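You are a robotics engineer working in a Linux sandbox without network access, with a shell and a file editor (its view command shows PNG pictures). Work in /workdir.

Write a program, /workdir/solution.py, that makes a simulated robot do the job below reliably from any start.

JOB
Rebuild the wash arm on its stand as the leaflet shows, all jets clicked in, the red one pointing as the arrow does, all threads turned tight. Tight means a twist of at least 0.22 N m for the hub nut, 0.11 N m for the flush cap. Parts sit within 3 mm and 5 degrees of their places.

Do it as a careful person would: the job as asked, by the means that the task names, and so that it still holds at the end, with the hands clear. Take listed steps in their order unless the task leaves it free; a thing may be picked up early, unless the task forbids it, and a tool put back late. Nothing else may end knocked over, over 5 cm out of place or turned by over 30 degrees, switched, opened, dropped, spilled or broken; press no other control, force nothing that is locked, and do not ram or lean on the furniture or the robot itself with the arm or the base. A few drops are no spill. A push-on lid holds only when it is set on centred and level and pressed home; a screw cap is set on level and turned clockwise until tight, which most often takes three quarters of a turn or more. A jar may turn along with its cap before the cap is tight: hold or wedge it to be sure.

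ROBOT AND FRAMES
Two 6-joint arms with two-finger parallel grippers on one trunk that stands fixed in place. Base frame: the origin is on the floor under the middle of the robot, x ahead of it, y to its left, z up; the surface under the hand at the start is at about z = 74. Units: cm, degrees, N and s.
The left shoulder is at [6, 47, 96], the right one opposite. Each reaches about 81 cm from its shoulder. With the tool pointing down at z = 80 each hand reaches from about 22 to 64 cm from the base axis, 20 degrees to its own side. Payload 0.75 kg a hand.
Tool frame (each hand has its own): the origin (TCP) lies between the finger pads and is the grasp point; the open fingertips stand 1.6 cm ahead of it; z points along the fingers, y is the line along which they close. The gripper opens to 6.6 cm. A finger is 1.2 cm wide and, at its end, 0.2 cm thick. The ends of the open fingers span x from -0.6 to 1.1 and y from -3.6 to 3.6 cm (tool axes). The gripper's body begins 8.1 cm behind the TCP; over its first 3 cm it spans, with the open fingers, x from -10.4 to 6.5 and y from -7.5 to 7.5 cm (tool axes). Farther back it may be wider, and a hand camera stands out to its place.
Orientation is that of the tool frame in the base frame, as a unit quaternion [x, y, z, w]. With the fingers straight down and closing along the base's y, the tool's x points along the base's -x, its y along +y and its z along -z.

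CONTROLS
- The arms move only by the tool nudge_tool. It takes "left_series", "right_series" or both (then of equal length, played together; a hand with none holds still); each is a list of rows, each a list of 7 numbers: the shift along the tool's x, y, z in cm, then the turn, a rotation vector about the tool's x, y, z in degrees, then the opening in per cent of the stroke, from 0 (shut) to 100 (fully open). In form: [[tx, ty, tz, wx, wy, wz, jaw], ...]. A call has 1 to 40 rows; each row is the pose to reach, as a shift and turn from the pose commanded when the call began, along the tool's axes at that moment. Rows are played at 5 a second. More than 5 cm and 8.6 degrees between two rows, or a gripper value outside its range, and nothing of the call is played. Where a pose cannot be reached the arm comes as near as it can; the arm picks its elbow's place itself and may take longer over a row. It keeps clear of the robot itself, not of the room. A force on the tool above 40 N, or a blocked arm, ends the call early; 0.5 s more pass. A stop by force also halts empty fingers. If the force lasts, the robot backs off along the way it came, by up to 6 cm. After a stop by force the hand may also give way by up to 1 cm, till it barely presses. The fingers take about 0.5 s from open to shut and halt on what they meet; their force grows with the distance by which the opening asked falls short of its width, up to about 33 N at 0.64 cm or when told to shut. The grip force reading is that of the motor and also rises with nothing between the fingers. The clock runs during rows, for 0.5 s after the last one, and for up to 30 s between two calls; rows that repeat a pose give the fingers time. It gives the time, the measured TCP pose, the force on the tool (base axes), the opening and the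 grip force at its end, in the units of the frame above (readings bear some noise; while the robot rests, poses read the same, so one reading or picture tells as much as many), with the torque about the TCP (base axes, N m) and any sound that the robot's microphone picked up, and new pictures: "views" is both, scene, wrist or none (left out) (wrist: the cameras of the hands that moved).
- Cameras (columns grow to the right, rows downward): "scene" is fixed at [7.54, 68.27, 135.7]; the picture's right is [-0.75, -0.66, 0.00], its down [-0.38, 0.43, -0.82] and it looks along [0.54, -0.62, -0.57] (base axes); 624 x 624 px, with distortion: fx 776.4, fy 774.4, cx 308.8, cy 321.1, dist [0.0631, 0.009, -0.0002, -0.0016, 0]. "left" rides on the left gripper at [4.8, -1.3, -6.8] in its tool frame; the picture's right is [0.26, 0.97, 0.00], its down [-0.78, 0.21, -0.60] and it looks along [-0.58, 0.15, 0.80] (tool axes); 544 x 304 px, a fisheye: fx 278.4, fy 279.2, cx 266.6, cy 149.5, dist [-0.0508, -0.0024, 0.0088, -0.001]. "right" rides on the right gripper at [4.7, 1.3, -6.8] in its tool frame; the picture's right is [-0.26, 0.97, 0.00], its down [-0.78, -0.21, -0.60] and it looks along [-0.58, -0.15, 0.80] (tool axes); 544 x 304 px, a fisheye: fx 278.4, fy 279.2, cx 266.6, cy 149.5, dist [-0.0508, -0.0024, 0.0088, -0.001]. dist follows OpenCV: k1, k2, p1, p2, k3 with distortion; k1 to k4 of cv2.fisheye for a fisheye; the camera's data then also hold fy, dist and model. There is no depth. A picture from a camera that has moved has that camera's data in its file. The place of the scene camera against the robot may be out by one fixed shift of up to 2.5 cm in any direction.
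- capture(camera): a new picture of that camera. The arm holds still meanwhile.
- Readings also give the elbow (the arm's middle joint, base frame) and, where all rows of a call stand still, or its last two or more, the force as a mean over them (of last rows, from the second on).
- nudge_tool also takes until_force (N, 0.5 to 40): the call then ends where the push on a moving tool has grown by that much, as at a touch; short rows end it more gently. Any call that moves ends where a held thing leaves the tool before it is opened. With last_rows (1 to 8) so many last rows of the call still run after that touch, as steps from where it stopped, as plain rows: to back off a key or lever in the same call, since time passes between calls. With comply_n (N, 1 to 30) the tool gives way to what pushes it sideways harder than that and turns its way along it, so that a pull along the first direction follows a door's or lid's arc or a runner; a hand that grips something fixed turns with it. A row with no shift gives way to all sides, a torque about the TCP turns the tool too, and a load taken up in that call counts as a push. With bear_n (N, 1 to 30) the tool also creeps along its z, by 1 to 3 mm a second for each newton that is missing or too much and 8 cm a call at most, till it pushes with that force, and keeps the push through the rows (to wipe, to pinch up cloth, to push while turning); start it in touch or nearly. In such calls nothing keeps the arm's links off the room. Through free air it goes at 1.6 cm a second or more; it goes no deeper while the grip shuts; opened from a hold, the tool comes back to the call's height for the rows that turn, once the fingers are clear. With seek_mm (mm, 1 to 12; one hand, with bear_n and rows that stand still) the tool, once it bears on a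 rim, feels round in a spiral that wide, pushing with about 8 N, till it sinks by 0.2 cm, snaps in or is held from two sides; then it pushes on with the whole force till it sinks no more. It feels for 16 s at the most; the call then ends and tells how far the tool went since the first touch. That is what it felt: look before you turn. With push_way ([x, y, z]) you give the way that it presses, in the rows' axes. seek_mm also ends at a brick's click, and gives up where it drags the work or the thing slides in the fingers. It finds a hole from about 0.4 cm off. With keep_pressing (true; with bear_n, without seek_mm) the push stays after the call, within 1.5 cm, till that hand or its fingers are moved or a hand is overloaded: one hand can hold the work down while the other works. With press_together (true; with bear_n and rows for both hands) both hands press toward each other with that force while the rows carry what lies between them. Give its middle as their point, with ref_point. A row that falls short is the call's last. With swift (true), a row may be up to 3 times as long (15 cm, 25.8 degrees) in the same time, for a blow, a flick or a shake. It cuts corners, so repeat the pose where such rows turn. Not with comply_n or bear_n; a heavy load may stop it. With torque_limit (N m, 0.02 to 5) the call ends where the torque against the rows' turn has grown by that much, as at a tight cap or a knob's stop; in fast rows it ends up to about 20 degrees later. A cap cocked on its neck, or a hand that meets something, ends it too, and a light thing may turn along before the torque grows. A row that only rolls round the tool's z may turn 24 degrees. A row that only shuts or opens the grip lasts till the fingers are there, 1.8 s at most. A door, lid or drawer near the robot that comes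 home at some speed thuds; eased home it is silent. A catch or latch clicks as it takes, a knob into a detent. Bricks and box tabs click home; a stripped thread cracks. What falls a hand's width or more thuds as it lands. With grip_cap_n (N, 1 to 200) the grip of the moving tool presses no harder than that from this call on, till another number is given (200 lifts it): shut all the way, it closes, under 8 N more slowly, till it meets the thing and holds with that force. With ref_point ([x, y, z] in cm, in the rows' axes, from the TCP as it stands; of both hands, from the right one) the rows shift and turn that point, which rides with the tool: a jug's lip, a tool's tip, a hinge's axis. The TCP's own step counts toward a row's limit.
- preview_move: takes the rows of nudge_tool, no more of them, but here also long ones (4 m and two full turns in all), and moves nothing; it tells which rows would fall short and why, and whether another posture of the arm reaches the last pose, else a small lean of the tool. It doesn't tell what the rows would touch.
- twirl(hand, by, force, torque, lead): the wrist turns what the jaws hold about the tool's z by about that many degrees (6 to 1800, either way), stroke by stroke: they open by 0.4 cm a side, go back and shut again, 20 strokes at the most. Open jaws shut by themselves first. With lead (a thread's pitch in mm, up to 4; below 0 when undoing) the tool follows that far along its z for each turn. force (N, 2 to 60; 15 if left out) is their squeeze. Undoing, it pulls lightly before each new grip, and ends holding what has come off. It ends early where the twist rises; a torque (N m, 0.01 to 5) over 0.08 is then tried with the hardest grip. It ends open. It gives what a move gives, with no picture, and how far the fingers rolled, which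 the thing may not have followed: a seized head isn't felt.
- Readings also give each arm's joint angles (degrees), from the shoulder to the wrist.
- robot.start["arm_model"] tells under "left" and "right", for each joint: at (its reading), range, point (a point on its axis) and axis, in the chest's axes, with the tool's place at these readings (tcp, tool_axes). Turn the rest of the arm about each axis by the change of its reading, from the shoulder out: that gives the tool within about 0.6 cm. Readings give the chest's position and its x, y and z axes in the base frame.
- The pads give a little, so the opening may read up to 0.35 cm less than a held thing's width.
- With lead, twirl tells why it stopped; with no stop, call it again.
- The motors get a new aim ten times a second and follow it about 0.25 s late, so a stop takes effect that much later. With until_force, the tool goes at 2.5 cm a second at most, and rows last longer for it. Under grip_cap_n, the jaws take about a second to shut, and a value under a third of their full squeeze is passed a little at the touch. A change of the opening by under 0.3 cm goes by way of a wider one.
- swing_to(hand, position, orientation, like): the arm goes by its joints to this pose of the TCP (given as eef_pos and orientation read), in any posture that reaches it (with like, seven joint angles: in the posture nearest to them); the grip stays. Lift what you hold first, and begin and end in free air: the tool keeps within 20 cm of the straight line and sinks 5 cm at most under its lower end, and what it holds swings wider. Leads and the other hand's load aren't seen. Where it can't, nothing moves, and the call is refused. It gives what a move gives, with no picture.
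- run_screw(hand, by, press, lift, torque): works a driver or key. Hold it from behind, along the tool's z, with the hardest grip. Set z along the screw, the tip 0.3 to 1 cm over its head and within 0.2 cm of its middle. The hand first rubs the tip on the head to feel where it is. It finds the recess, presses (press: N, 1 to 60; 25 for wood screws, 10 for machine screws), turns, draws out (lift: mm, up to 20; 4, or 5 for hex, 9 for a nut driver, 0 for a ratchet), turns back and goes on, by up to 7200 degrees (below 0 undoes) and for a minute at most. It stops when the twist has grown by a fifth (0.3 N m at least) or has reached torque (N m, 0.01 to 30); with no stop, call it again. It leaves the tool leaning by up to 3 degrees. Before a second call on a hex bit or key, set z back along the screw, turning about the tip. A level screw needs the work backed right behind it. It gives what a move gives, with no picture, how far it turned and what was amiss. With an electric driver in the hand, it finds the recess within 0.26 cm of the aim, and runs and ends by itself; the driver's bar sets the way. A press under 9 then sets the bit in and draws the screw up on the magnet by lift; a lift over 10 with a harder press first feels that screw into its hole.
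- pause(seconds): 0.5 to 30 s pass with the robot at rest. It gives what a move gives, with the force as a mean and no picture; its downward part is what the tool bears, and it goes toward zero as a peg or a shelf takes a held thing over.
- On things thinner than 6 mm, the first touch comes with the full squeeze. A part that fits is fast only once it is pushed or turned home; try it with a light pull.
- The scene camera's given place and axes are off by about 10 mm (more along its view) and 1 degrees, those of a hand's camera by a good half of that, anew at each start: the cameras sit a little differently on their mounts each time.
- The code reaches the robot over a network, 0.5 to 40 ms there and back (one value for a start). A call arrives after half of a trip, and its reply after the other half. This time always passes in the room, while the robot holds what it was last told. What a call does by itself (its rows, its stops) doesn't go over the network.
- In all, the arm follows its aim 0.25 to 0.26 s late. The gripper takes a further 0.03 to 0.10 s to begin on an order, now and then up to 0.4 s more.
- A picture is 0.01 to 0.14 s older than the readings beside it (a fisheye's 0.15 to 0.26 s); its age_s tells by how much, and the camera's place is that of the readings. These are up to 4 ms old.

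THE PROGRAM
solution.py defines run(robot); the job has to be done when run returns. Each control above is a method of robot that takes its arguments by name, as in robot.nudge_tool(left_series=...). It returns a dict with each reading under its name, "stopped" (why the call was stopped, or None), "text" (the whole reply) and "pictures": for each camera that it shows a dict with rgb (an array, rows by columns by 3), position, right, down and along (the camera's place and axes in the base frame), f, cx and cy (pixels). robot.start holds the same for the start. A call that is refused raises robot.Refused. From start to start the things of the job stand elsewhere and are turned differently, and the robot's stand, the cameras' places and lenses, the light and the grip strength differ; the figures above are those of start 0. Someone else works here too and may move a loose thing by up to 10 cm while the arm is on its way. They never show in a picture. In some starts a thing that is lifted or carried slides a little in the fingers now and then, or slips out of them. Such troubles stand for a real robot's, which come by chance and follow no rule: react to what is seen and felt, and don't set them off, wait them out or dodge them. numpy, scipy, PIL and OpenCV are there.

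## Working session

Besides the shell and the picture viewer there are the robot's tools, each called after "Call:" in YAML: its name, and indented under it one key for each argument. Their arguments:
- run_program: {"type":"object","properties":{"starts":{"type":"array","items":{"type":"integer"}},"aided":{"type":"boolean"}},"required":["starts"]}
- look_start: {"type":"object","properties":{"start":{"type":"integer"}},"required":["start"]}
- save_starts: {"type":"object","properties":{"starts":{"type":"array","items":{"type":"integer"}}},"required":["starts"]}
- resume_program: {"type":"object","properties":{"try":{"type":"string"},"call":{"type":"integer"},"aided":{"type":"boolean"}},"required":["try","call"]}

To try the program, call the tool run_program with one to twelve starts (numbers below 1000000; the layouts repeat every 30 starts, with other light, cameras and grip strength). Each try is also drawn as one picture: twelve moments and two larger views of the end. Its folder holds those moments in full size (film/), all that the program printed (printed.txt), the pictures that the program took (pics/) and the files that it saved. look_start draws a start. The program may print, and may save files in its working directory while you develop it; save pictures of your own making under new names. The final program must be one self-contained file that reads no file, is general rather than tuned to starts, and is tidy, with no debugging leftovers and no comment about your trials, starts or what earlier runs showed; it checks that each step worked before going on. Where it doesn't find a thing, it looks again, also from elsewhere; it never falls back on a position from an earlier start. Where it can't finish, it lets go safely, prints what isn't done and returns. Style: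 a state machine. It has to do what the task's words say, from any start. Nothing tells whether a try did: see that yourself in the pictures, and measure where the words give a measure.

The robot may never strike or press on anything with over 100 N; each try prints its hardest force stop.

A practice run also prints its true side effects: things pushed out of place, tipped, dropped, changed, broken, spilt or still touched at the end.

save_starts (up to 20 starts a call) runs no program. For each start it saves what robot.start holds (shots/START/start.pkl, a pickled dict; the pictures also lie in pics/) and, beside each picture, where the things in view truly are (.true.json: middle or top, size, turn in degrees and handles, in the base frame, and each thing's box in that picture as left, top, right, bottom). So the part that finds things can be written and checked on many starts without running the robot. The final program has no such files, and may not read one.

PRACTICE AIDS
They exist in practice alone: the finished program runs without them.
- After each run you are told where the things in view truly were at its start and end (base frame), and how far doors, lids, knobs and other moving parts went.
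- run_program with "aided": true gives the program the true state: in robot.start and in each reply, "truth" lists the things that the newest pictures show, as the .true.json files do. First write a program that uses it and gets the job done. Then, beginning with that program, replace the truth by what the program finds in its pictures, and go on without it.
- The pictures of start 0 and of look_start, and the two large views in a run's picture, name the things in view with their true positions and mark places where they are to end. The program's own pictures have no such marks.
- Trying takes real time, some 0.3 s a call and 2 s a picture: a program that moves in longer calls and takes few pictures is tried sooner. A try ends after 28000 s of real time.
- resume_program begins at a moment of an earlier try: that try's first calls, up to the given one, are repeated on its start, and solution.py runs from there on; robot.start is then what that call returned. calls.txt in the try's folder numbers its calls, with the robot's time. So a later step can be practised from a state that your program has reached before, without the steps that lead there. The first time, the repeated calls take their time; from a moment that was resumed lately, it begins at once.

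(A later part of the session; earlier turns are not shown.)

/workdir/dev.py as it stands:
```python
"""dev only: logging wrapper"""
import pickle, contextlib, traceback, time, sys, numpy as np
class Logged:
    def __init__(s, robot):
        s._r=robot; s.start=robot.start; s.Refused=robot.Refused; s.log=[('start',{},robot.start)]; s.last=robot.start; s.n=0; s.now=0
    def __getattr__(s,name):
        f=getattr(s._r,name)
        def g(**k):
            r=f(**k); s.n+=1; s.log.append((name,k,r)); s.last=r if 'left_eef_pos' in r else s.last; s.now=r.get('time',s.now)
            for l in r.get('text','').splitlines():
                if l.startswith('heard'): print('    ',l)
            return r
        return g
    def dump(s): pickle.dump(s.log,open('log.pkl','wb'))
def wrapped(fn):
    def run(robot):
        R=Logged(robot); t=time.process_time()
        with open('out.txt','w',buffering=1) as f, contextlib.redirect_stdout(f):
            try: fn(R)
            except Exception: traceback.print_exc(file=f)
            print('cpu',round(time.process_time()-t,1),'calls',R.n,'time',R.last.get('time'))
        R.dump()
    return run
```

```bash
cd /workdir; cat devjob.py; cat wrapper.py; cat build.py
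```

```text
"""dev only: traced job with snapshots"""
import sys, os, io, pickle, time, numpy as np, cv2
sys.path.insert(0,'/workdir')
import main as M
from dev import wrapped
np.set_printoptions(precision=2,suppress=True,linewidth=200)
KINDS={k.name:k for k in (*M.PARTS,M.WASH_ARM,M.STAND,*M.BOARDS)}
class P(pickle.Pickler):
    def persistent_id(s,o):
        if isinstance(o,M.Kind): return o.name
        if o is s.robot: return 'robot'
        if isinstance(o,M.Seat): return M.SEATS.index(o)
class U(pickle.Unpickler):
    def persistent_load(s,i): return s.robot if i=='robot' else M.SEATS[i] if isinstance(i,int) else KINDS[i]
def drawn(v,T,s=2,gam=.8,scene=None):
    im=cv2.resize((255*(v.rgb/255.)**gam).astype(np.uint8),None,fx=s,fy=s,interpolation=cv2.INTER_CUBIC)
    for t in T:
        for e in M.traces(t,[v],scene or T):
            for a,w in zip(e.pixels,e.weights): cv2.circle(im,tuple(np.round(((a+.5)*s-.5)*8).astype(int)),7,(255,0,255) if w==1 else (0,255,255),-1,cv2.LINE_AA,3)
    return im
LAST={}
def spy(name):
    f=getattr(M,name)
    def g(*a,**k):
        LAST[name]=r=f(*a,**k); return r
    setattr(M,name,g)
spy('refit'); spy('merit')
def armspy(name):
    f=getattr(M.Arm,name)
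    def g(s,*a,**k):
        n=s.robot.n; r=f(s,*a,**k)
        if name=='land': print('    land n%d miss'%(s.robot.n-n),a[0].p-s.tool.p)
        if name=='sink': print('    sink miss',a[0].p-s.tool.p)
        if name=='press': print('    press',a[0],s.tool.p,s.snapped,s.clicks)
        if name=='grip': print('    grip %.2f -> %.2f'%(a[0],s.width),s.tool.p,'snap'*s.snapped)
        if name=='play' and (r or k): print('    play',k,r,'q6 %.0f Tz %.2f w %.2f'%(s.q[5],s.twist,s.width),s.tool.p)
        elif name=='play' and len(a[0])==1: print('    step q6 %.1f Tz %.2f w %.2f'%(s.q[5],s.twist,s.width))
        return r
    setattr(M.Arm,name,g)
for n in ('land','sink','press','grip','play'): armspy(n)
class DevJob(M.Job):
    PICS=True
    def pic(s,v,name,T):
        if not s.PICS: return
        os.makedirs('dbg',exist_ok=True); cv2.imwrite('dbg/%04d_%s.jpg'%(s.robot.n,name),drawn(v,T,scene=s.things)[...,::-1],[1,88])
    def step(s,state):
        os.makedirs('snap',exist_ok=True); f=f'snap/{s.robot.n}.pkl'
        if not os.path.exists(f):
            p=P(open(f,'wb')); p.robot=s.robot; p.dump((s,state.__name__)); open('snap/index','a').write(' '.join(map(str,[s.robot.n,*key(getattr(s.robot,'last',None) or s.robot.start)]))+'\n')
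        t=time.process_time(); name=state.__name__
        print('[%d t=%s] %s %s %.1f'%(s.robot.n,s.robot.now,name,s.seat.kind.name,s.seat.x),s.arm.side[0],time.strftime('%H:%M:%S'))
        if name in STOP or (STOP_AT and s.seat is M.SEATS[STOP_AT]): return None
        r=super().step(state)
        if name in('survey','search','look_again'):
            for x in s.things if name!='look_again' else [s.stand]+[s.part]*(s.part is not None): print('   ',x.kind.name,x.middle,'tilt %.0f yaw %.0f'%(x.pose.tilt,x.pose.yaw),'%.2f'%getattr(x,'score',0))
        if r and r.__name__ in('pick','drag'):
            g=s.grasp
            if r.__name__=='pick': print('    plan',g.arm.side,s.part.kind.name,s.part.middle,'tilt %.0f lean %.0f cost %.1f open %.1f'%(s.part.pose.tilt,g.lean,g.cost,g.opening),'q',M.backward(g.arm.side,g.tool).round(),s.purpose.__name__,len(s.spots[0]) if s.spots else '','cpu %.1f'%(time.process_time()-t))
            else: print('    shift',s.shift)
        return r
    def inspect(s,*a,**k):
        V=super().inspect(*a,**k)
        for v in V: s.robot.n+=0
        print('    inspect',len(V)); return V
    def see_stand(s,views,slack):
        b=s.place(M.DECK); y=s.stand.pose.yaw
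        try: return super().see_stand(views,slack)
        finally:
            print('    #%d stand %.2f d'%(s.robot.n,LAST['refit']),s.place(M.DECK)-b,'z %.2f dyaw %.1f tilt %.1f'%(s.place(M.DECK)[2]-M.DECK,M.wrap(s.stand.pose.yaw-y),s.stand.pose.tilt)); s.pic(views[0],'stand',[s.stand,*s.fitted.values()]+[s.part]*(s.held is not None))
    def see_part(s,view):
        b=s.part.middle
        try: super().see_part(view)
        finally:
            print('    #%d part %.2f/%.2f d'%(s.robot.n,LAST['refit'],M.overlap(s.part,[view]) if s.part.kind.colour else 0),s.part.middle-b,'tilt %.1f'%s.part.pose.tilt); s.pic(view,'part',[s.part])
    def see_held(s,view,*a):
        b=s.held
        try: return super().see_held(view,*a)
        finally:
            print('    #%d held %.2f/%.2f'%(s.robot.n,M.support(s.part,[view],s.things),LAST['refit']),s.held.p,'d',s.held.p-b.p,M.turn_of(s.held.R@b.R.T).round(1)); s.pic(view,'held',[s.part])
    def see_on_seat(s,part,seat,views,h):
        r=super().see_on_seat(part,seat,views,h); print('    #%d on seat'%s.robot.n,seat.kind.name,seat.x,'%.2f'%LAST['merit'],r and r.p,r and 'tilt %.1f yaw %.1f'%(r.tilt,r.yaw)); return r
def key(r):
    if 'left_eef_pos' in r: return np.r_[r['left_eef_pos'],r['right_eef_pos'],r['left_gripper_width'],r['right_gripper_width'],r['time']/100]
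    p=list(r['pictures'].values())[0]; return np.r_[p['position'],p['along'],p['rgb'][::8,::8].mean((0,1))/100]
STOP=(); STOP_AT=0
def load(path,robot):
    u=U(open(path,'rb')); u.robot=robot; r=u.load()
    for a in r[0].arms: a.__dict__.setdefault('clicks',0)
    r[0].__dict__.setdefault('surveys',1); r[0].__dict__.setdefault('freed',None)
    for t in r[0].things: t.__dict__.setdefault('missed',[])
    return r
@wrapped
def run(robot):
    if robot.start.get('time')==0:
        job=DevJob(robot); state=job.survey
    else:
        import glob
        k=key(robot.start); L=[(np.abs(np.array(l.split()[1:],float)-k).sum(),-i,f[:-5]+l.split()[0]+'.pkl') for i,f in enumerate(sorted(glob.glob('/workdir/runs/*/snap/index'))) for l in open(f)]
        d,_,path=min(L); print('resume',path,d); assert d<6; robot.n=int(os.path.basename(path)[:-4]); job,name=load(path,robot); state=getattr(job,name)
        for a in job.arms: c=a.command-a.q; a.read(robot.start); a.command=a.q+c
    while state: state=job.step(state)
def resumed(robot):
    import glob
    k=key(robot.start); L=[(np.abs(np.array(l.split()[1:],float)-k).sum(),-i,f[:-5]+l.split()[0]+'.pkl') for i,f in enumerate(sorted(glob.glob('/workdir/runs/*/snap/index'))) for l in open(f)]
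    d,_,path=min(L); print('resume',path,d); assert d<6; robot.n=int(os.path.basename(path)[:-4]); job,name=load(path,robot)
    for a in job.arms: c=a.command-a.q; a.read(robot.start); a.command=a.q+c
    return job,getattr(job,name)
import sys; sys.path.insert(0,'/workdir')
from devjob import run
import glob
open('/workdir/main.py','w').write(''.join(open(f).read() for f in sorted(glob.glob('/workdir/src/*.py'))))
```

```bash
cd /workdir; cat src/a_base.py src/c_arm.py
```

```text
"""Rebuilds the wash arm on its stand, in the order of the leaflet.

The hand cameras survey the counter, and the same pictures calibrate both arms. Things are
located by fitting the outlines of their shapes to the edges in the pictures. A state machine
then brings the stand within reach and fits one part after the other. Units: cm, degrees, N, s.
"""
import itertools
import math
from collections import Counter, namedtuple

import cv2
import numpy as np
from scipy import ndimage
from scipy.linalg import block_diag
from scipy.spatial import cKDTree
from scipy.spatial.transform import Rotation

# ---------------------------------------------------------------- geometry

X, Y, Z = np.eye(3)
TABLE = 74.0
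DOWN = np.diag([-1.0, 1.0, -1.0])


class Trouble(Exception):
    """A step has not worked; the state machine looks again and retries."""


def norm(v):
    return float(np.linalg.norm(v))


def turn(vector):
    """Rotation matrix of a rotation vector."""
    return cv2.Rodrigues(np.radians(np.asarray(vector, float)))[0]


def turn_of(matrix):
    """Rotation vector of a rotation matrix."""
    return np.degrees(cv2.Rodrigues(np.ascontiguousarray(matrix))[0].ravel())


def wrap(angle):
    return (angle + 180.0) % 360.0 - 180.0


def heading(v):
    return math.degrees(math.atan2(v[1], v[0]))


def angle_between(a, b):
    return math.degrees(math.acos(min(1.0, max(-1.0, float(a @ b)))))


def swing(a, b):
    """The shortest rotation that takes the direction a to the direction b."""
    axis = np.cross(a, b)
    return turn(axis / max(norm(axis), 1e-9) * angle_between(a, b))


class Pose:
    """A frame: its origin p and its axes, the columns of R."""

    def __init__(self, p=(0, 0, 0), R=None):
        self.p = np.array(p, float)
        self.R = np.eye(3) if R is None else R

    def __matmul__(self, other):
        return Pose(self.p + self.R @ other.p, self.R @ other.R)

    def __add__(self, shift):
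        return Pose(self.p + shift, self.R)

    def inverse(self):
        return Pose(-self.p @ self.R, self.R.T)

    def place(self, points):
        return np.asarray(points) @ self.R.T + self.p

    def local(self, points):
        return (np.asarray(points) - self.p) @ self.R

    def turned(self, R, about):
        return Pose(about + R @ (self.p - about), R @ self.R)

    @property
    def yaw(self):
        return heading(self.R[:, 0])

    @property
    def tilt(self):
        return angle_between(self.R[:, 2], Z)


def flat(x, y, yaw=0.0, z=TABLE):
    return Pose((x, y, z), turn(Z * yaw))


# ---------------------------------------------------------------- arm model

SIGN = {"left": 1.0, "right": -1.0}
UPPER_ARM, FOREARM, HAND = np.array([5.955, 0.0, 30.0]), 30.0, 19.97
JOINT_AXES = (Z, Y, Y, Z, Y, Z)
JOINT_LOW = np.array([-170.0, -95.0, 22.0, -100.0, 16.0, -168.0])      # the range that plans keep to
JOINT_HIGH = np.array([170.0, 68.0, 160.0, 100.0, 118.0, 168.0])
COMMAND_LOW = np.array([-174.0, -103.0, 17.0, -174.0, -104.0, -174.0])  # the range that commands keep to
COMMAND_HIGH = np.array([174.0, 69.7, 177.0, 174.0, 125.0, 174.0])
STIFFNESS = np.array([43.0, 265.0, 227.0, 10.0, 37.0, 10.0])    # N m per radian
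REST_OFFSET = np.array([0.0, -0.9, 0.0, 0.0, -0.4, 0.0])        # command less reading, mid-friction
SLIDING_BAND = np.array([0.07, 0.9, 0.3, 0.05, 0.1, 0.1])
STICKING_BAND = np.array([0.3, 1.3, 1.0, 0.5, 0.7, 0.5])
RUN_UP = np.array([0.6, 2.6, 1.6, 1.0, 1.2, 1.0])
LEAST_TURN = np.array([0.22, 0.0, 1.0, 0.4, 0.0, 0.4])
STROKE = 6.6

# An arm's errors: joint zeros, joint flex, place of the shoulder, place of the camera.
ZERO, FLEX, BASE_TURN, BASE_SHIFT, EYE_SHIFT, EYE_TURN = (
    slice(0, 6), slice(6, 10), slice(10, 13), slice(13, 16), slice(16, 19), slice(19, 22))
ERROR_SPREAD = np.array([1, 0.6, 0.6, 3, 2, 3] + [0.05, 0.1, 0.4, 0.5] + [0.35] * 3 + [0.4] * 3
                        + [0.55] * 3 + [0.4] * 3)


def shoulder(side):
    return np.array([6.0, 47.0 * SIGN[side], 96.0])


def forward(side, q):
    """The tool's pose, and a point and the direction of each joint's axis."""
    p, R, points, axes = shoulder(side), np.eye(3), [], []
    for angle, axis, link in zip(q, JOINT_AXES, (0 * Z, UPPER_ARM, FOREARM * Z, 0 * Z, 0 * Z, HAND * Z)):
        R = R @ turn(axis * angle)
        points.append(p)
        axes.append(R @ axis)
        p = p + R @ link
    return Pose(p, R), np.array(points), np.array(axes)


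def backward(side, tool):
    """Joint angles for a tool pose; the arm is stretched out where the pose is too far."""
    wrist = tool.p - tool.R[:, 2] * HAND - shoulder(side)
    upper, offset = norm(UPPER_ARM), math.atan2(UPPER_ARM[0], UPPER_ARM[2])
    cosine = min(1.0, max(-1.0, (wrist @ wrist - upper ** 2 - FOREARM ** 2) / (2 * upper * FOREARM)))
    bend = math.acos(cosine)
    lean = (math.atan2(math.hypot(wrist[0], wrist[1]), wrist[2])
            - math.atan2(FOREARM * math.sin(bend), upper + FOREARM * cosine))
    M = (turn(Z * heading(wrist)) @ turn(Y * math.degrees(lean + bend))).T @ tool.R
    return np.degrees([math.atan2(wrist[1], wrist[0]), lean - offset, bend + offset,
                       math.atan2(M[1, 2], M[0, 2]), math.acos(min(1.0, M[2, 2])),
                       math.atan2(M[2, 1], -M[2, 0])])


def weight_torques(side, q):
    """Torques of the links' weight on the shoulder, the elbow and the first two wrist joints."""
    tool, points, axes = forward(side, q)
    centres = np.array([points[1:3].mean(0), points[2:4].mean(0), points[4] + tool.R[:, 2] * 7])
    loads = np.array([[0.8, 0.7, 0.9], [0, 0.7, 0.9], [0, 0, 0.9], [0, 0, 0.9]]) * 0.098
    levers = loads @ centres - loads.sum(1)[:, None] * points[1:5]
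    return levers[:, 0] * axes[1:5, 1] - levers[:, 1] * axes[1:5, 0]


def camera_mount(side, errors=None):
    """The hand camera in the tool's frame."""
    s = -SIGN[side]
    u, _, v = np.linalg.svd([[-0.2555 * s, -0.776, -0.5767], [0.9668, -0.205 * s, -0.1523 * s],
                             [0.0, -0.5965, 0.8026]])
    mount = Pose((4.79, 1.25 * s, -6.79), u @ v)
    if errors is None:
        return mount
    return Pose(mount.p + errors[EYE_SHIFT], turn(errors[EYE_TURN]) @ mount.R)


def true_tool(side, errors, q):
    """Where the tool really is at these joint readings."""
    q = q + errors[ZERO] + np.r_[0, errors[FLEX] * weight_torques(side, q), 0]
    return forward(side, q)[0].turned(turn(errors[BASE_TURN]), shoulder(side)) + errors[BASE_SHIFT]


# ---------------------------------------------------------------- arm control

TRAVEL_HEIGHT = TABLE + 15.0
OUT_OF_REACH = "out of reach"


def downward(yaw, pitch=0.0, roll=0.0):
    """Fingers down, the camera looking toward yaw; with pitch the fingers lean that way too."""
    return turn(Z * yaw) @ turn(-Y * pitch) @ turn(X * roll) @ DOWN


def way_out(tool):
    """The direction nearest to straight up that doesn't move the fingers sideways."""
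    up = Z - tool.R[:, 1] * tool.R[2, 1]
    return up / norm(up)


class Arm:
    """One arm, moved in the calibrated frame, with its joints' friction allowed for."""

    def __init__(self, robot, side):
        self.robot, self.side = robot, side
        self.forget()
        self.offset = REST_OFFSET.copy()
        self.snapped, self.clicks = False, 0
        self.read(robot.start)
        self.command = self.q.copy()
        self.opening = self.width

    def forget(self):
        """Drops the calibration."""
        self.errors = np.zeros(len(ERROR_SPREAD))
        self.expected, self.sureness = self.errors.copy(), np.diag(ERROR_SPREAD ** -2.0)

    def read(self, reply):
        def value(name):
            return reply[f"{self.side}_{name}"]
        self.q = backward(self.side, Pose(value("eef_pos"), Rotation.from_quat(value("orientation")).as_matrix()))
        self.width = value("gripper_width")
        self.twist = value("wrist_torque")[2]
        self.listen(reply)

    def listen(self, reply):
        """Counts the jets that snap in, less those that pop out."""
        heard = "".join(line for line in reply["text"].splitlines() if line.startswith("heard"))
        self.clicks += heard.count("snap") - heard.count("pop")
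        if "snap" in heard or "pop" in heard:
            self.snapped = heard.rfind("snap") > heard.rfind("pop")

    @property
    def tool(self):
        return true_tool(self.side, self.errors, self.q)

    def distance(self, point):
        return norm((point - shoulder(self.side))[:2])

    def bearing(self, point):
        return heading(point - shoulder(self.side))

    def joints(self, tool):
        """The readings at which the tool really has this pose."""
        return self.corrected(tool, backward(self.side, tool))

    def corrected(self, tool, ideal):
        q = ideal - self.errors[ZERO]
        for _ in range(2):
            q = q + wrap(ideal - backward(self.side, true_tool(self.side, self.errors, q)))
        return q

    def leeway(self, tool):
        """How far the joints are from their limits at this pose; below 0 it is out of reach."""
        def margin(q):
            return float(np.minimum(q - JOINT_LOW, JOINT_HIGH - q).min())
        ideal = backward(self.side, tool)
        rough = margin(ideal - self.errors[ZERO])
        return rough if abs(rough) > 3.5 else margin(self.corrected(tool, ideal))

    def rows(self, start, goal):
        """Commands from one to another, in steps that fit into a row."""
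        a, b = forward(self.side, start)[0], forward(self.side, goal)[0]
        count = 1 + int(max(norm(a.p - b.p) / 4.7, norm(turn_of(a.R.T @ b.R)) / 8.3))
        between = np.linspace(start, goal, count + 1)
        return [goal] if count == 1 else [q for pair in zip(between, between[1:]) for q in self.rows(*pair)]

    def play(self, commands, opening=None, **options):
        """Sends joint commands as rows. Gives the reason for a stop, if there was one."""
        if opening is not None:
            self.opening = opening
        jaw = min(100.0, 100.0 * self.opening / STROKE)
        path = [self.command]
        for q in commands:
            path += self.rows(path[-1], np.clip(q, COMMAND_LOW, COMMAND_HIGH))
        while len(path) > 1:
            origin = forward(self.side, path[0])[0].inverse()
            steps = [origin @ forward(self.side, q)[0] for q in path[1:41]]
            rows = [[round(float(v), 4) for v in (*s.p, *turn_of(s.R), jaw)] for s in steps]
            reply = self.robot.nudge_tool(**{f"{self.side}_series": rows}, **options)
            path = path[len(rows):]
            self.command = path[0]
            self.read(reply)
            if reply["stopped"] or OUT_OF_REACH in reply["text"]:
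                self.command = self.q.copy()
                return reply["stopped"] or OUT_OF_REACH
        return None

    def run(self, commands, opening=None):
        stopped = self.play(commands, opening)
        if stopped:
            raise Trouble(f"the {self.side} arm was stopped: {stopped}")

    def resync(self):
        """In free air the command lies within the joints' friction of the readings."""
        self.command = self.q + REST_OFFSET + np.clip(self.command - self.q - REST_OFFSET, -STICKING_BAND, STICKING_BAND)
        self.offset = (self.offset + REST_OFFSET) / 2

    def follow(self, path, opening=None, relax=True):
        """Goes through joint readings, leading each joint by its friction."""
        commands, last = [], self.q
        for q in path:
            commands.append(q + self.offset + SLIDING_BAND * np.clip((q - last) / 0.05, -1, 1))
            last = q
        self.run(commands + [commands[-1]] * 2 + [last + self.offset] * relax, opening)

    def line(self, start, goal, step):
        """Readings along a straight line of the TCP, the wrist's joints turning evenly."""
        a, b = backward(self.side, start), backward(self.side, goal)
        rows = 1 + int(max(norm(goal.p - start.p) / step, abs(b - a).max() / 6.5))
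        return [self.joints(Pose(start.p + (goal.p - start.p) * t, forward(self.side, a + (b - a) * t)[0].R))
                for t in np.arange(1, rows + 1) / rows]

    def go(self, *goals, opening=None, step=3.0, relax=True):
        path, start = [], self.tool
        for goal in goals:
            path += self.line(start, goal, step)
            start = goal
        self.follow(path, opening, relax)

    def reachable(self, tool):
        """The pose, drawn toward the shoulder as far as the arm's length demands."""
        inward = -turn(Z * self.bearing(tool.p))[:, 0]
        while backward(self.side, tool)[2] < JOINT_LOW[2] + 3:
            tool = tool + inward * 0.3
        return tool

    def travel(self, goal, opening=None, height=TRAVEL_HEIGHT):
        """Goes up, across and down to a pose in free air."""
        start = self.tool
        over = [self.reachable(t + Z * max(0.0, height - t.p[2])) for t in (start, goal)]
        self.go(*over, goal, opening=opening, step=4.0)
        self.resync()

    def descent(self, goal):
        """The readings at a pose, and the way that each joint turns as the tool sinks there."""
        q = self.joints(goal)
        way = np.where(self.joints(goal + -0.5 * Z) - q < -0.02, -1.0, 1.0)
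        return q, way, [q + self.offset + way * (SLIDING_BAND - RUN_UP * k) for k in (1, 1, 0.5, 0.2)]

    def land(self, goal, tolerance=0.08, tries=4):
        """Comes down exactly on a pose: each try has the same run-up and corrects the last one's error."""
        if self.leeway(goal) < -4:
            raise Trouble(f"the place is out of the {self.side} arm's reach")
        for attempt in range(tries):
            q, way, run_up = self.descent(goal)
            self.run(run_up + [q + self.offset + way * SLIDING_BAND] * 2)
            self.offset = self.offset + np.clip(q - self.q, -1, 1) * (0.35 if attempt else 0.7)
            miss = goal.p - self.tool.p
            if norm(miss[:2]) < tolerance and abs(miss[2]) < 1.8 * tolerance:
                break

    def sink(self, goal):
        """Goes on down from where it has landed; where it meets something, it leans on it lightly.

        Joints with too little to turn would stick, so they stand still and the others make up for them.
        """
        change = self.joints(goal) - self.q
        still = abs(change) < LEAST_TURN
        tool, points, axes = forward(self.side, self.q + change)
        slopes = np.radians(np.cross(axes, tool.place(Z * (FINGERTIP + 0.5)) - points))
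        moving = slopes * ~still[:, None]
        change = change * ~still + np.linalg.solve(moving @ moving.T + 0.005 * np.eye(6), moving @ (change * still @ slopes))
        lead = np.where(still, (self.command - self.q + self.offset) / 2, self.offset + np.sign(change) * SLIDING_BAND)
        shares = np.r_[np.linspace(0, 1, 3 + int(norm(goal.p - self.tool.p) / 1.0))[1:], 1]
        self.run([self.q + lead + change * share for share in shares])

    def pushing(self, q, force):
        """The command under which the tool pushes with a force at these readings."""
        tool, points, axes = forward(self.side, q)
        bend = np.degrees(np.cross(axes, tool.p - points) @ force / 100 / STIFFNESS)
        return q + self.offset + bend + np.clip(bend / 0.1, -1, 1) * SLIDING_BAND

    def press(self, force, rows=3):
        self.run([self.pushing(self.q, -force * Z)] * rows)

    def relax(self):
        """Takes off any push."""
        self.play([self.q + self.offset] * 2)

    def withdraw(self, rise=4.0):
        """Draws the fingers up, away from what lies between them."""
        self.go(self.reachable(self.tool + way_out(self.tool) * rise), step=1.0)
        self.resync()

    def grip(self, opening):
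        self.run([self.command] * 3, opening)

    def look(self):
        self.read(self.robot.pause(seconds=0.5))
        reply = self.robot.capture(camera=self.side)
        self.listen(reply)
        return View(self, reply["pictures"][self.side])

    def park(self):
        home = Pose((29, 46 * SIGN[self.side], TABLE + 23), DOWN)
        if norm(self.tool.p - home.p) > 4:
            self.travel(home, STROKE, TRAVEL_HEIGHT + 3)
```

```bash
cd /workdir; cat src/g_plan.py
```

```text
# ---------------------------------------------------------------- planning

# A part's place in the stand's frame: the height of its underside there, and where it first meets its guide.
Seat = namedtuple("Seat", "kind carrier x height entry")
DECK, SPINDLE_TIP = 6.05, 9.35
SEATS = [Seat(BUSH, STAND, 0, 3.36, SPINDLE_TIP),
         Seat(WASH_ARM, STAND, 0, 4.18, SPINDLE_TIP),
         Seat(WASHER, STAND, 0, 7.05, SPINDLE_TIP),
         Seat(NUT, STAND, 0, 7.85, SPINDLE_TIP),
         *[Seat(CAP, WASH_ARM, x, DECK, 7.65) for x in (-STUD_X, STUD_X)],
         *[Seat(JET, WASH_ARM, x, 5.3, DECK) for x in HOLE_X[:-1]],
         Seat(DRIVE_JET, WASH_ARM, HOLE_X[-1], 5.3, DECK)]

# How a thing is gripped: heights on its axis, best first; how far the fingertips pass that point; its radius
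# there; how far the hand may lean from its axis while fitting it; and the tilt from which it rights itself.
Grip = namedtuple("Grip", "heights beyond radius lean rights")
GRIPS = {JET: Grip((1.45, 1.25, 1.7), 0.3, 0.77, 15, 0), DRIVE_JET: Grip((1.45, 1.2, 1.7, 0.9), 0.3, 0.77, 15, 0),
         CAP: Grip((1.1, 1.5), 0.5, 1.31, 0, 22), NUT: Grip((1.0, 1.4), 0.5, 1.62, 0, 30),
         WASHER: Grip((0.4, 0.5, 0.6), 0.2, 1.52, 20, 30), BUSH: Grip((1.8, 2.2, 2.45), 0.5, 0.78, 5, 35),
         WASH_ARM: Grip((1.6, 2.2, 2.65), 0.6, 2.17, 35, 0), STAND: Grip((2.3, 2.6), 0.6, 1.96, 0, 0)}
LEANS = np.r_[0:41:5, 42.5, 45:81:5, 90, 105, 120, 130, 135, 137.5]
JETS = {JET: 2.85, DRIVE_JET: 2.42}     # the height of each one's crown
UPRIGHT_REACH, ROLL_RANGE, LEAST_GAP = 57.5, 150.0, 0.15
NEAREST_SEAT = 21.5             # nearer than this x the hand meets the trunk
RISKY = 1000.0                  # the cost of a pose that serves only where there is no other
LEAFLET, WALL = 66.0, -58.0     # the hand is best kept short of this x and of this y

# A thread's pitch, and the twist to which it is tightened: the job's figure, plus friction and a margin.
Thread = namedtuple("Thread", "pitch twist")
THREADS = {NUT: Thread(0.15, 0.42), CAP: Thread(0.15, 0.28)}

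# The gripper's body and the camera's housing, as boxes in the tool's frame.
HAND_BOXES = np.array([[(-10.4, -7.5, -20.0), (6.5, 7.5, -8.1)], [(2.5, -3.8, -9.0), (6.4, 3.8, -5.5)],
                       [(2.5, -3.8, -9.0), (7.8, 3.8, -7.2)]])
HAND_CORNERS = np.array([(box[i, 0], box[j, 1], box[k, 2]) for box in HAND_BOXES for i, j, k in np.ndindex(2, 2, 2)])

# lean is the angle between the fingers and the thing's axis; held is the thing's pose in the tool's frame.
Grasp = namedtuple("Grasp", "arm tool held opening lean cost")


def lean_of(tool):
    return angle_between(tool.R[:, 2], -Z)


def over_counter(tool, opening):
    """How far the hand stays over the counter; the fingertips may all but touch it."""
    tips = np.vstack([finger_corners(opening, sign, FINGER[:, 0]).reshape(-1, 3) for sign in (1, -1)])
    return min(tool.place(tips)[:, 2].min() - TABLE + 0.33, tool.place(HAND_CORNERS)[:, 2].min() - TABLE - 0.3)


def clearance(tool, narrow, wide, points):
    """How far the hand stays from the points and the counter while its jaws are between two openings."""
    gap = over_counter(tool, wide)
    points = tool.local(points[abs(points[:, :2] - tool.p[:2]).max(1) < 20])
    if len(points):
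        x, y, behind = points[:, 0], abs(points[:, 1]), FINGERTIP - points[:, 2]
        x0, x1, y0, y1 = (np.interp(behind, FINGER[:, 0], FINGER[:, k]) for k in range(1, 5))
        fingers = np.max([x0 - x, x - x1, narrow / 2 + y0 - y, y - wide / 2 - y1, -behind], 0)
        body = min(np.maximum(low - points, points - high).max(1).min() for low, high in HAND_BOXES)
        gap = min(gap, (fingers - 0.04 * np.maximum(behind, 0)).min(), body - 0.4)
    return gap


def clearance_from_above(tool, narrow, wide, points):
    gap = clearance(tool, narrow, wide, points)
    if gap < LEAST_GAP:
        return gap
    return min(gap, *[clearance(tool + way_out(tool) * rise, narrow, wide, points) for rise in (1, 2.5, 5)])


def strain(arm, tool, rise):
    """What speaks against working at this pose and up to rise above it; infinite where the arm can't."""
    leeway = min(arm.leeway(tool), arm.leeway(tool + Z * rise) + 1.5)
    corners, palm = tool.place(HAND_CORNERS), tool.place([-2, 0, -8])
    from_trunk = min(corners[:, 0].min() - 10, tool.place(-HAND * Z)[0] - 17,
                     math.hypot(max(0.0, palm[0] - 9), max(0.0, palm[2] - 81)) - 15.5)
    if leeway < 1.5 or from_trunk < 0:
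        return math.inf if leeway < -2 or from_trunk < -0.5 else RISKY - 50 * (min(leeway - 1.5, 0) + min(from_trunk, 0))
    stretch = norm(tool.place(-HAND * Z) + Z * rise - shoulder(arm.side))
    toward_leaflet = (corners[:, 0] - LEAFLET - 0.5 * (corners[:, 2] - TABLE)).max()
    return (0.7 * max(0.0, 10 - leeway) + 6 * max(0.0, 4 - leeway) + 2 * max(0.0, 4 - from_trunk)
            + 10 * max(0.0, 2 - from_trunk) + 8 * max(0.0, stretch - 58.8)
            + 3 * max(0.0, toward_leaflet) + 4 * max(0.0, WALL - corners[:, 1].min()))


def overload(arm, tool):
    """By how many N m the wash arm at this pose is more than the shoulder lifts with ease."""
    return max(0.0, weight_torques(arm.side, backward(arm.side, tool))[0] + 0.03 * arm.distance(tool.p) - 10.9)


def crowding(gap):
    if gap < LEAST_GAP:
        return math.inf if gap < -0.2 else RISKY + 300 * (LEAST_GAP - gap)
    return 25 * max(0.0, 0.4 - gap) + 2 * max(0.0, 1.5 - gap)


def cloud_of(things):
    return np.vstack([thing.cloud for thing in things] + [np.zeros((0, 3))])


def grasps(arm, thing, others, leans, spins=range(0, 360, 10), most=RISKY):
    """The ways in which an arm can grip a thing with the given leans, best first."""
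    grip, ideas = GRIPS[thing.kind], []
    for lean in leans:
        for spin in spins:
            R = thing.pose.R @ turn(Z * spin) @ turn(Y * lean) @ DOWN
            if -R[2, 2] > 0.6 and abs(R[2, 1]) < 0.55:
                for rank, height in enumerate(grip.heights):
                    tool = Pose(thing.pose.place(Z * height) - R @ [PAD_MIDDLE, 0, FINGERTIP - grip.beyond], R)
                    cost = 0.25 * lean_of(tool) + 25 * abs(R[2, 1]) + 4 * rank + strain(arm, tool, 3.5)
                    if cost == math.inf and (arm.leeway(tool) > 0 or arm.leeway(tool) < -4):
                        break
                    if cost < most:
                        cost += sum(12 for missed in thing.missed if norm(turn_of(R @ missed.T)) < 25)
                        ideas.append((cost + (12 * overload(arm, tool) if thing.kind is WASH_ARM else 0), tool, lean))
    points, ready = cloud_of(others if ideas else []), []
    beyond = np.hypot(*thing.kind.cloud[:, :2].T) - grip.radius
    own = thing.cloud[(beyond > 0.15) | (beyond < -1.3)]
    for cost, tool, lean in sorted(ideas, key=lambda idea: idea[0]):
        while ready and ready[0].cost <= cost:
            yield ready.pop(0)
        for play in (0.85, 0.45):
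            opening = 2 * (grip.radius + play)
            extra = crowding(clearance_from_above(tool, 2 * grip.radius, opening + 0.2, np.r_[points, own]))
            if extra < most:
                grasp = Grasp(arm, tool, tool.inverse() @ thing.pose, opening, lean, cost + extra + 10 * (0.85 - play))
                ready = sorted(ready + [grasp], key=lambda g: g.cost)
            if extra < RISKY:
                break
    yield from ready


def set_down(arm, kind, held, poses, others, rise, extra=lambda tool: 0.0, most=RISKY):
    """The best tool pose that puts a held thing at one of these poses, with its cost.

    A rising hand strays toward the shoulder or away from it, so no finger should be on that side of a jet.
    """
    tools = [pose @ held.inverse() for pose in poses]
    stray = turn(Z * arm.bearing(poses[0].p))[:, 0] * (kind in JETS)
    ideas = sorted([(strain(arm, tool, rise) + extra(tool) + 3 * (tool.R[:, 1] @ stray) ** 2, k)
                    for k, tool in enumerate(tools)])
    best, points, width = (most, None), cloud_of(others), 2 * GRIPS[kind].radius
    for cost, k in ideas:
        if cost >= best[0]:
            break
        short = np.clip(0.2 - over_counter(tools[k], width + 1.0), 0, 0.5)
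        cost += 40 * short + crowding(clearance_from_above(tools[k] + Z * short, width, width + 1.0, points))
        best = min(best, (cost, tools[k]), key=lambda option: option[0])
    return best


def seat_poses(seat, stand):
    """The poses that the leaflet allows a part on its seat."""
    spins = {DRIVE_JET: [0], WASH_ARM: [0, 180]}.get(seat.kind, range(0, 360, 10))
    return [stand @ flat(seat.x, 0, spin, seat.height) for spin in spins]


def swept(arm, start, goal):
    """Tool poses on the shortest turn between two poses; None where the arm can't follow them."""
    rotation = turn_of(goal.R @ start.R.T)
    steps = 1 + int(max(norm(rotation) / 20, norm(goal.p - start.p) / 8))
    path = [arm.reachable(Pose(start.p + (goal.p - start.p) * t, turn(rotation * t) @ start.R))
            for t in np.arange(steps + 1) / steps]
    jumps = np.diff([backward(arm.side, tool) for tool in path], axis=0)
    return path if min(map(arm.leeway, path)) > 0 and abs(jumps).max() < 70 else None


def fitting(arm, seat, stand, held, others, start, most=RISKY):
    """The best tool pose in which a held part sits on its seat, with its cost."""
    rise = seat.entry - seat.height + 3.5

    def extra(tool):
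        if seat.kind is WASH_ARM:
            return math.inf if swept(arm, start + Z * 10, tool + Z * 10) is None else 25 * overload(arm, tool)
        roll = backward(arm.side, tool)[5]
        return 0.1 * abs(roll + ROLL_RANGE) if seat.kind in THREADS else 0.02 * abs(roll - backward(arm.side, start)[5])
    return set_down(arm, seat.kind, held, seat_poses(seat, stand), others, rise, extra, most)


def plan_fit(arms, thing, seat, stand, others):
    """A grasp that takes a part straight to its seat, or None."""
    most, best = GRIPS[thing.kind].lean, (RISKY, None)
    place = stand.place([seat.x, 0, 0])
    for arm in arms:
        for size in LEANS[LEANS <= most]:
            if arm.distance(place) < 60 + 20 * math.sin(math.radians(size)) and size < best[0]:
                for grasp in itertools.islice(grasps(arm, thing, others, {size, -size}), 24):
                    if size + grasp.cost >= best[0]:
                        break
                    cost = size + grasp.cost + fitting(arm, seat, stand, grasp.held, others, grasp.tool)[0]
                    best = min(best, (cost, grasp), key=lambda option: option[0])
    return best[1]


def plan_press(arms, point, others):
    """An arm and its tool's axes for pressing on a point with the shut fingertips."""
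    best, points = (math.inf, arms[0], DOWN), cloud_of(others)
    for arm, lean, yaw in itertools.product(arms, range(-10, 31, 5), range(-90, 91, 30)):
        R = turn(Z * arm.bearing(point)) @ turn(-Y * lean) @ turn(Z * yaw) @ DOWN
        tool = Pose(point - R @ [PAD_MIDDLE, 0, FINGERTIP], R)
        cost = abs(lean) + abs(yaw) / 30 + strain(arm, tool, 4)
        if cost < best[0]:
            best = min(best, (cost + crowding(clearance_from_above(tool, 0, 0, points)), arm, R), key=lambda option: option[0])
    return best[1:]


def free_spots(arms, taken_points, near, farther=0.0):
    """Bare places on the counter that one of these arms reaches upright, best first."""
    grid = np.stack(np.meshgrid(np.arange(28, 60, 1.5), np.arange(-46.5, 52, 1.5)), -1).reshape(-1, 2)
    gap = cKDTree(taken_points[:, :2]).query(grid)[0]
    reach = np.min([np.linalg.norm(grid - shoulder(arm.side)[:2], axis=1) for arm in arms], 0)
    cost = -np.minimum(gap, 7) + 0.3 * np.maximum(reach - 50, 0) + 0.06 * np.linalg.norm(grid - near[:2], axis=1)
    spots = []
    for k in np.argsort(cost):
        if gap[k] > 3.5 and 32 < reach[k] < UPRIGHT_REACH + farther and all(norm(grid[k] - spot) > 4 for spot in spots):
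            spots.append(grid[k])
    return spots


def on_counter(kind, R):
    """The pose of a part with these axes that touches the counter under its middle, at the origin."""
    return Pose(-(R @ kind.middle) * [1, 1, 0] - Z * (kind.cloud @ R[2]).min(), R)


def beds(arms, kind, spots, others):
    """Spots with headings at which a part that lies on its side can be gripped so as to stand it up, best first."""
    lying, headings, found = on_counter(kind, turn(Y * 90) @ turn(Z * 20)), range(0, 360, 12), []
    for spot in spots:
        costs = np.full((2, len(headings)), math.inf)
        for (way, (lean, spin)), (k, yaw), arm in itertools.product(enumerate(((-50, -20), (42.5, 160))),
                                                                    enumerate(headings), arms):
            if arm.distance(np.r_[spot, 0]) < 70:
                for grasp in itertools.islice(grasps(arm, Thing(kind, flat(*spot, yaw) @ lying), others, [lean], [spin]), 1):
                    costs[way, k] = min(costs[way, k], grasp.cost)
        costs = np.minimum(costs, 80)
        costs = (2 * costs + np.roll(costs, 1, 1) + np.roll(costs, -1, 1)).min(0) / 4
        found += [(costs[k], (*spot, headings[k])) for k in np.argsort(costs)[:3] if costs[k] < 60]
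    return [bed for _, bed in sorted(found)]


def resting(kind, held, spot):
    """The poses in which a held part can be left at a spot: upright, or on its side if the spot has a heading."""
    if len(spot) == 2:
        pointing = held.R[2]
        lean = angle_between(pointing, -Z)
        R = turn(turn_of(swing(pointing, -Z)) * np.clip(lean - 35, 0, GRIPS[kind].rights) / max(lean, 1.0))
        return [flat(*spot, yaw) @ on_counter(kind, R) for yaw in range(0, 360, 20)]
    across = np.cross(held.R[:, 2], Y)
    R = swing(held.R.T @ (across * -np.sign(across[2] + 1e-9) / norm(across)), Z)
    return [flat(*spot[:2], spot[2] - heading(R[:, 2])) @ on_counter(kind, R)]


def stowing(arm, kind, held, spots, others):
    """The best pose in which to leave a held part at one of the spots, with its cost."""
    best, rank = (RISKY, None), 0.0
    for spot in spots:
        poses = resting(kind, held, spot)
        lean = lean_of(poses[0] @ held.inverse())
        if lean > 55 or rank > min(8, best[0] - 0.3 * lean):
            break
        if arm.distance(poses[0].p) < 59.5 + 20 * math.sin(math.radians(lean)):
            cost, tool = set_down(arm, kind, held, poses, others, 3.5)
            if cost + rank + 0.3 * lean < best[0]:
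                best = cost + rank + 0.3 * lean, tool @ held
            rank += 1.0 if len(spot) == 2 else 0.25
    return best


def plan_rest(arms, thing, spots, others, most):
    """A grasp by which a part can be left at one of the spots, or None."""
    best, upright = (most, None), all(len(spot) == 2 for spot in spots)
    sizes = LEANS[LEANS <= 50 + GRIPS[thing.kind].rights] if upright else LEANS[LEANS >= 40]
    for arm, size, sign in itertools.product(arms, sizes, (1, -1)):
        for grasp in itertools.islice(grasps(arm, thing, others, [sign * size], most=most), 2 if size or sign > 0 else 0):
            if grasp.cost < best[0]:
                cost, pose = stowing(arm, thing.kind, grasp.held, spots, others)
                best = min(best, (grasp.cost + cost if pose else most, grasp), key=lambda option: option[0])
    return best[1]


def hinders(points, grasp):
    return clearance_from_above(grasp.tool, 0, grasp.opening + 0.2, points) < min(0.4, over_counter(grasp.tool, STROKE))


def viewpoint(arm, point, azimuth, distance, points):
    """A tool pose from which the camera looks at a point from about that side, or None."""
    ray = -camera_mount(arm.side).p
    ideas = []
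    for aside, pitch, farther in itertools.product((0, -20, 20, -40, 40), (0, -12, 12, 25), (0, 4, 8)):
        R = downward(azimuth + aside, pitch)
        tool = Pose(point - R @ ray * ((distance + farther) / norm(ray) - 1), R)
        ideas.append((abs(aside) / 4 + abs(pitch) / 3 + farther + strain(arm, tool, 0), tool))
    return next((tool for cost, tool in sorted(ideas, key=lambda idea: idea[0])
                 if cost < RISKY and clearance_from_above(tool, 0, STROKE, points) > 2), None)


def footprint(pose, length, width):
    """Points that cover a rectangle on the counter."""
    x, y = np.meshgrid(*[np.linspace(-half, half, 2 + int(half)) for half in (length, width)])
    return pose.place(np.c_[x.ravel(), y.ravel(), 0 * x.ravel()])


def plan_drag(arms, stand, seats, things):
    """The shift of the stand that brings the seats within reach, and the ground that it needs for that."""
    shifts = np.array(list(itertools.product(range(-32, 9), range(-20, 21), [0])), float)
    cost = 0.4 * np.linalg.norm(shifts, axis=1)
    for seat in seats:
        places = stand.pose.place([seat.x, 0, 0]) + shifts
        beyond = [np.linalg.norm((places - shoulder(arm.side))[:, :2], axis=1) - UPRIGHT_REACH for arm in arms]
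        parts = [thing.middle for thing in things if thing.kind is seat.kind]
        own = beyond[np.argmin([sum(map(arm.distance, parts)) for arm in arms])]
        nearest, give = np.min(beyond, 0), min(6.5, 18 * math.sin(math.radians(GRIPS[seat.kind].lean)))
        cost += 4 * np.maximum(27.5 - places[:, 0], 0)
        cost += (places[:, 0] < NEAREST_SEAT + 1) * (500 if seat is seats[0] else 100)
        by_other = np.where(nearest > give / 2, 500 if seat is seats[0] else 100, 500 if seat.kind is WASH_ARM else 8)
        cost += np.where(own < give, 0.7 * np.maximum(own + 1.5, 0), by_other + np.maximum(nearest + 1.5, 0))
    plate, bar = footprint(stand.pose, 11, 4.5), footprint(stand.pose, 16, 1.6)
    cost += 1000 * (plate[:, 0].min() + shifts[:, 0] < COUNTER[0, 0])
    fixed = cKDTree(np.r_[cloud_of([thing for thing in things if thing.kind not in PARTS])[:, :2], [(0, 0)]])
    least_gap = min(1.5, fixed.query(plate[:, :2])[0].min() - 0.2)
    best = (math.inf, None, None)
    for k in np.argsort(cost):
        if cost[k] >= best[0]:
            break
        total, ground = cost[k], bar + shifts[k]
        if shifts[k].any():
            path = np.vstack([plate + shifts[k] * t for t in np.linspace(0, 1, 2 + int(norm(shifts[k]) / 1.5))])
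            gap = fixed.query(path[:, :2], distance_upper_bound=3)[0].min()
            total, ground = total + 3 + (2000 if gap < least_gap else 3 * max(0.0, 2.5 - gap)), np.r_[ground, path]
        best = min(best, (total + 8 * len(in_the_way(things, ground)), shifts[k], ground), key=lambda option: option[0])
    return best[1:]


def plan_dodge(arms, group, grasp, things):
    """The shortest shift of the stand with its load, or of the loose wash arm, that makes room for a grasp; or None."""
    base, slides = group[0], group[0].kind is STAND
    outline = footprint(base.pose, *((11, 4.5) if slides else (16, 2.2)))
    fixed = cKDTree(cloud_of([thing for thing in things if slides or thing.kind not in BOARDS])[:, :2])
    least_gap = min(1.0, fixed.query(outline[:, :2])[0].min() - 0.2) if slides else 1.5
    for length, way in itertools.product(range(4, 21, 2), circle(24)):
        path = np.vstack([outline + way * gone for gone in range(0 if slides else length, length + 1)])
        if (COUNTER[0, 0] - 1 < path[:, 0].min() and path[:, 0].max() < max(LEAFLET, outline[:, 0].max())
                and fixed.query(path[:, :2])[0].min() > least_gap
                and 35 < min(arm.distance(base.middle + way * length) for arm in arms) < UPRIGHT_REACH + 4
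                and not any(hinders(cloud_of(group) + way * gone, grasp) for gone in (length - 2, length))):
            return way * length
    return None


def bedded(pose, boards):
    """The wash arm's pose, raised or lowered till it rests on the counter or on a board."""
    points = pose.local(cloud_of(boards))
    below = points[(abs(points[:, :2]) < (16, 1.8)).all(1), 2]
    return pose + Z * below.max(initial=TABLE - pose.place(WASH_ARM.cloud)[:, 2].min())


def plan_haul(arms, grip_on, shift, others):
    """A grasp by which a thing can be taken along the shift, or as much of it as can be; or None."""
    points = cloud_of([thing for thing in others if abs(grip_on.pose.local(thing.middle)[1]) > 2])
    for share in (1.0, 0.7, 0.4):
        best = (RISKY, None)
        for arm, size in itertools.product(arms, LEANS[LEANS <= 45]):
            for grasp in itertools.islice(grasps(arm, grip_on, others, {size, -size}), 6):
                if grasp.cost < best[0]:
                    path = [grasp.tool + shift * t for t in np.linspace(0, share, 6)[1:]]
                    cost = grasp.cost + max(strain(arm, tool, 3.5) + crowding(clearance(tool, 0, STROKE, points) - 0.5)
                                            for tool in path)
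                    best = min(best, (cost, grasp), key=lambda option: option[0])
        if best[1]:
            return best[1], shift * share
    return None, shift


def in_the_way(things, ground):
    return [thing for thing in things
            if thing.kind in PARTS and np.hypot(*(ground - thing.middle)[:, :2].T).min() < 2.0 + thing.kind.radius]
```

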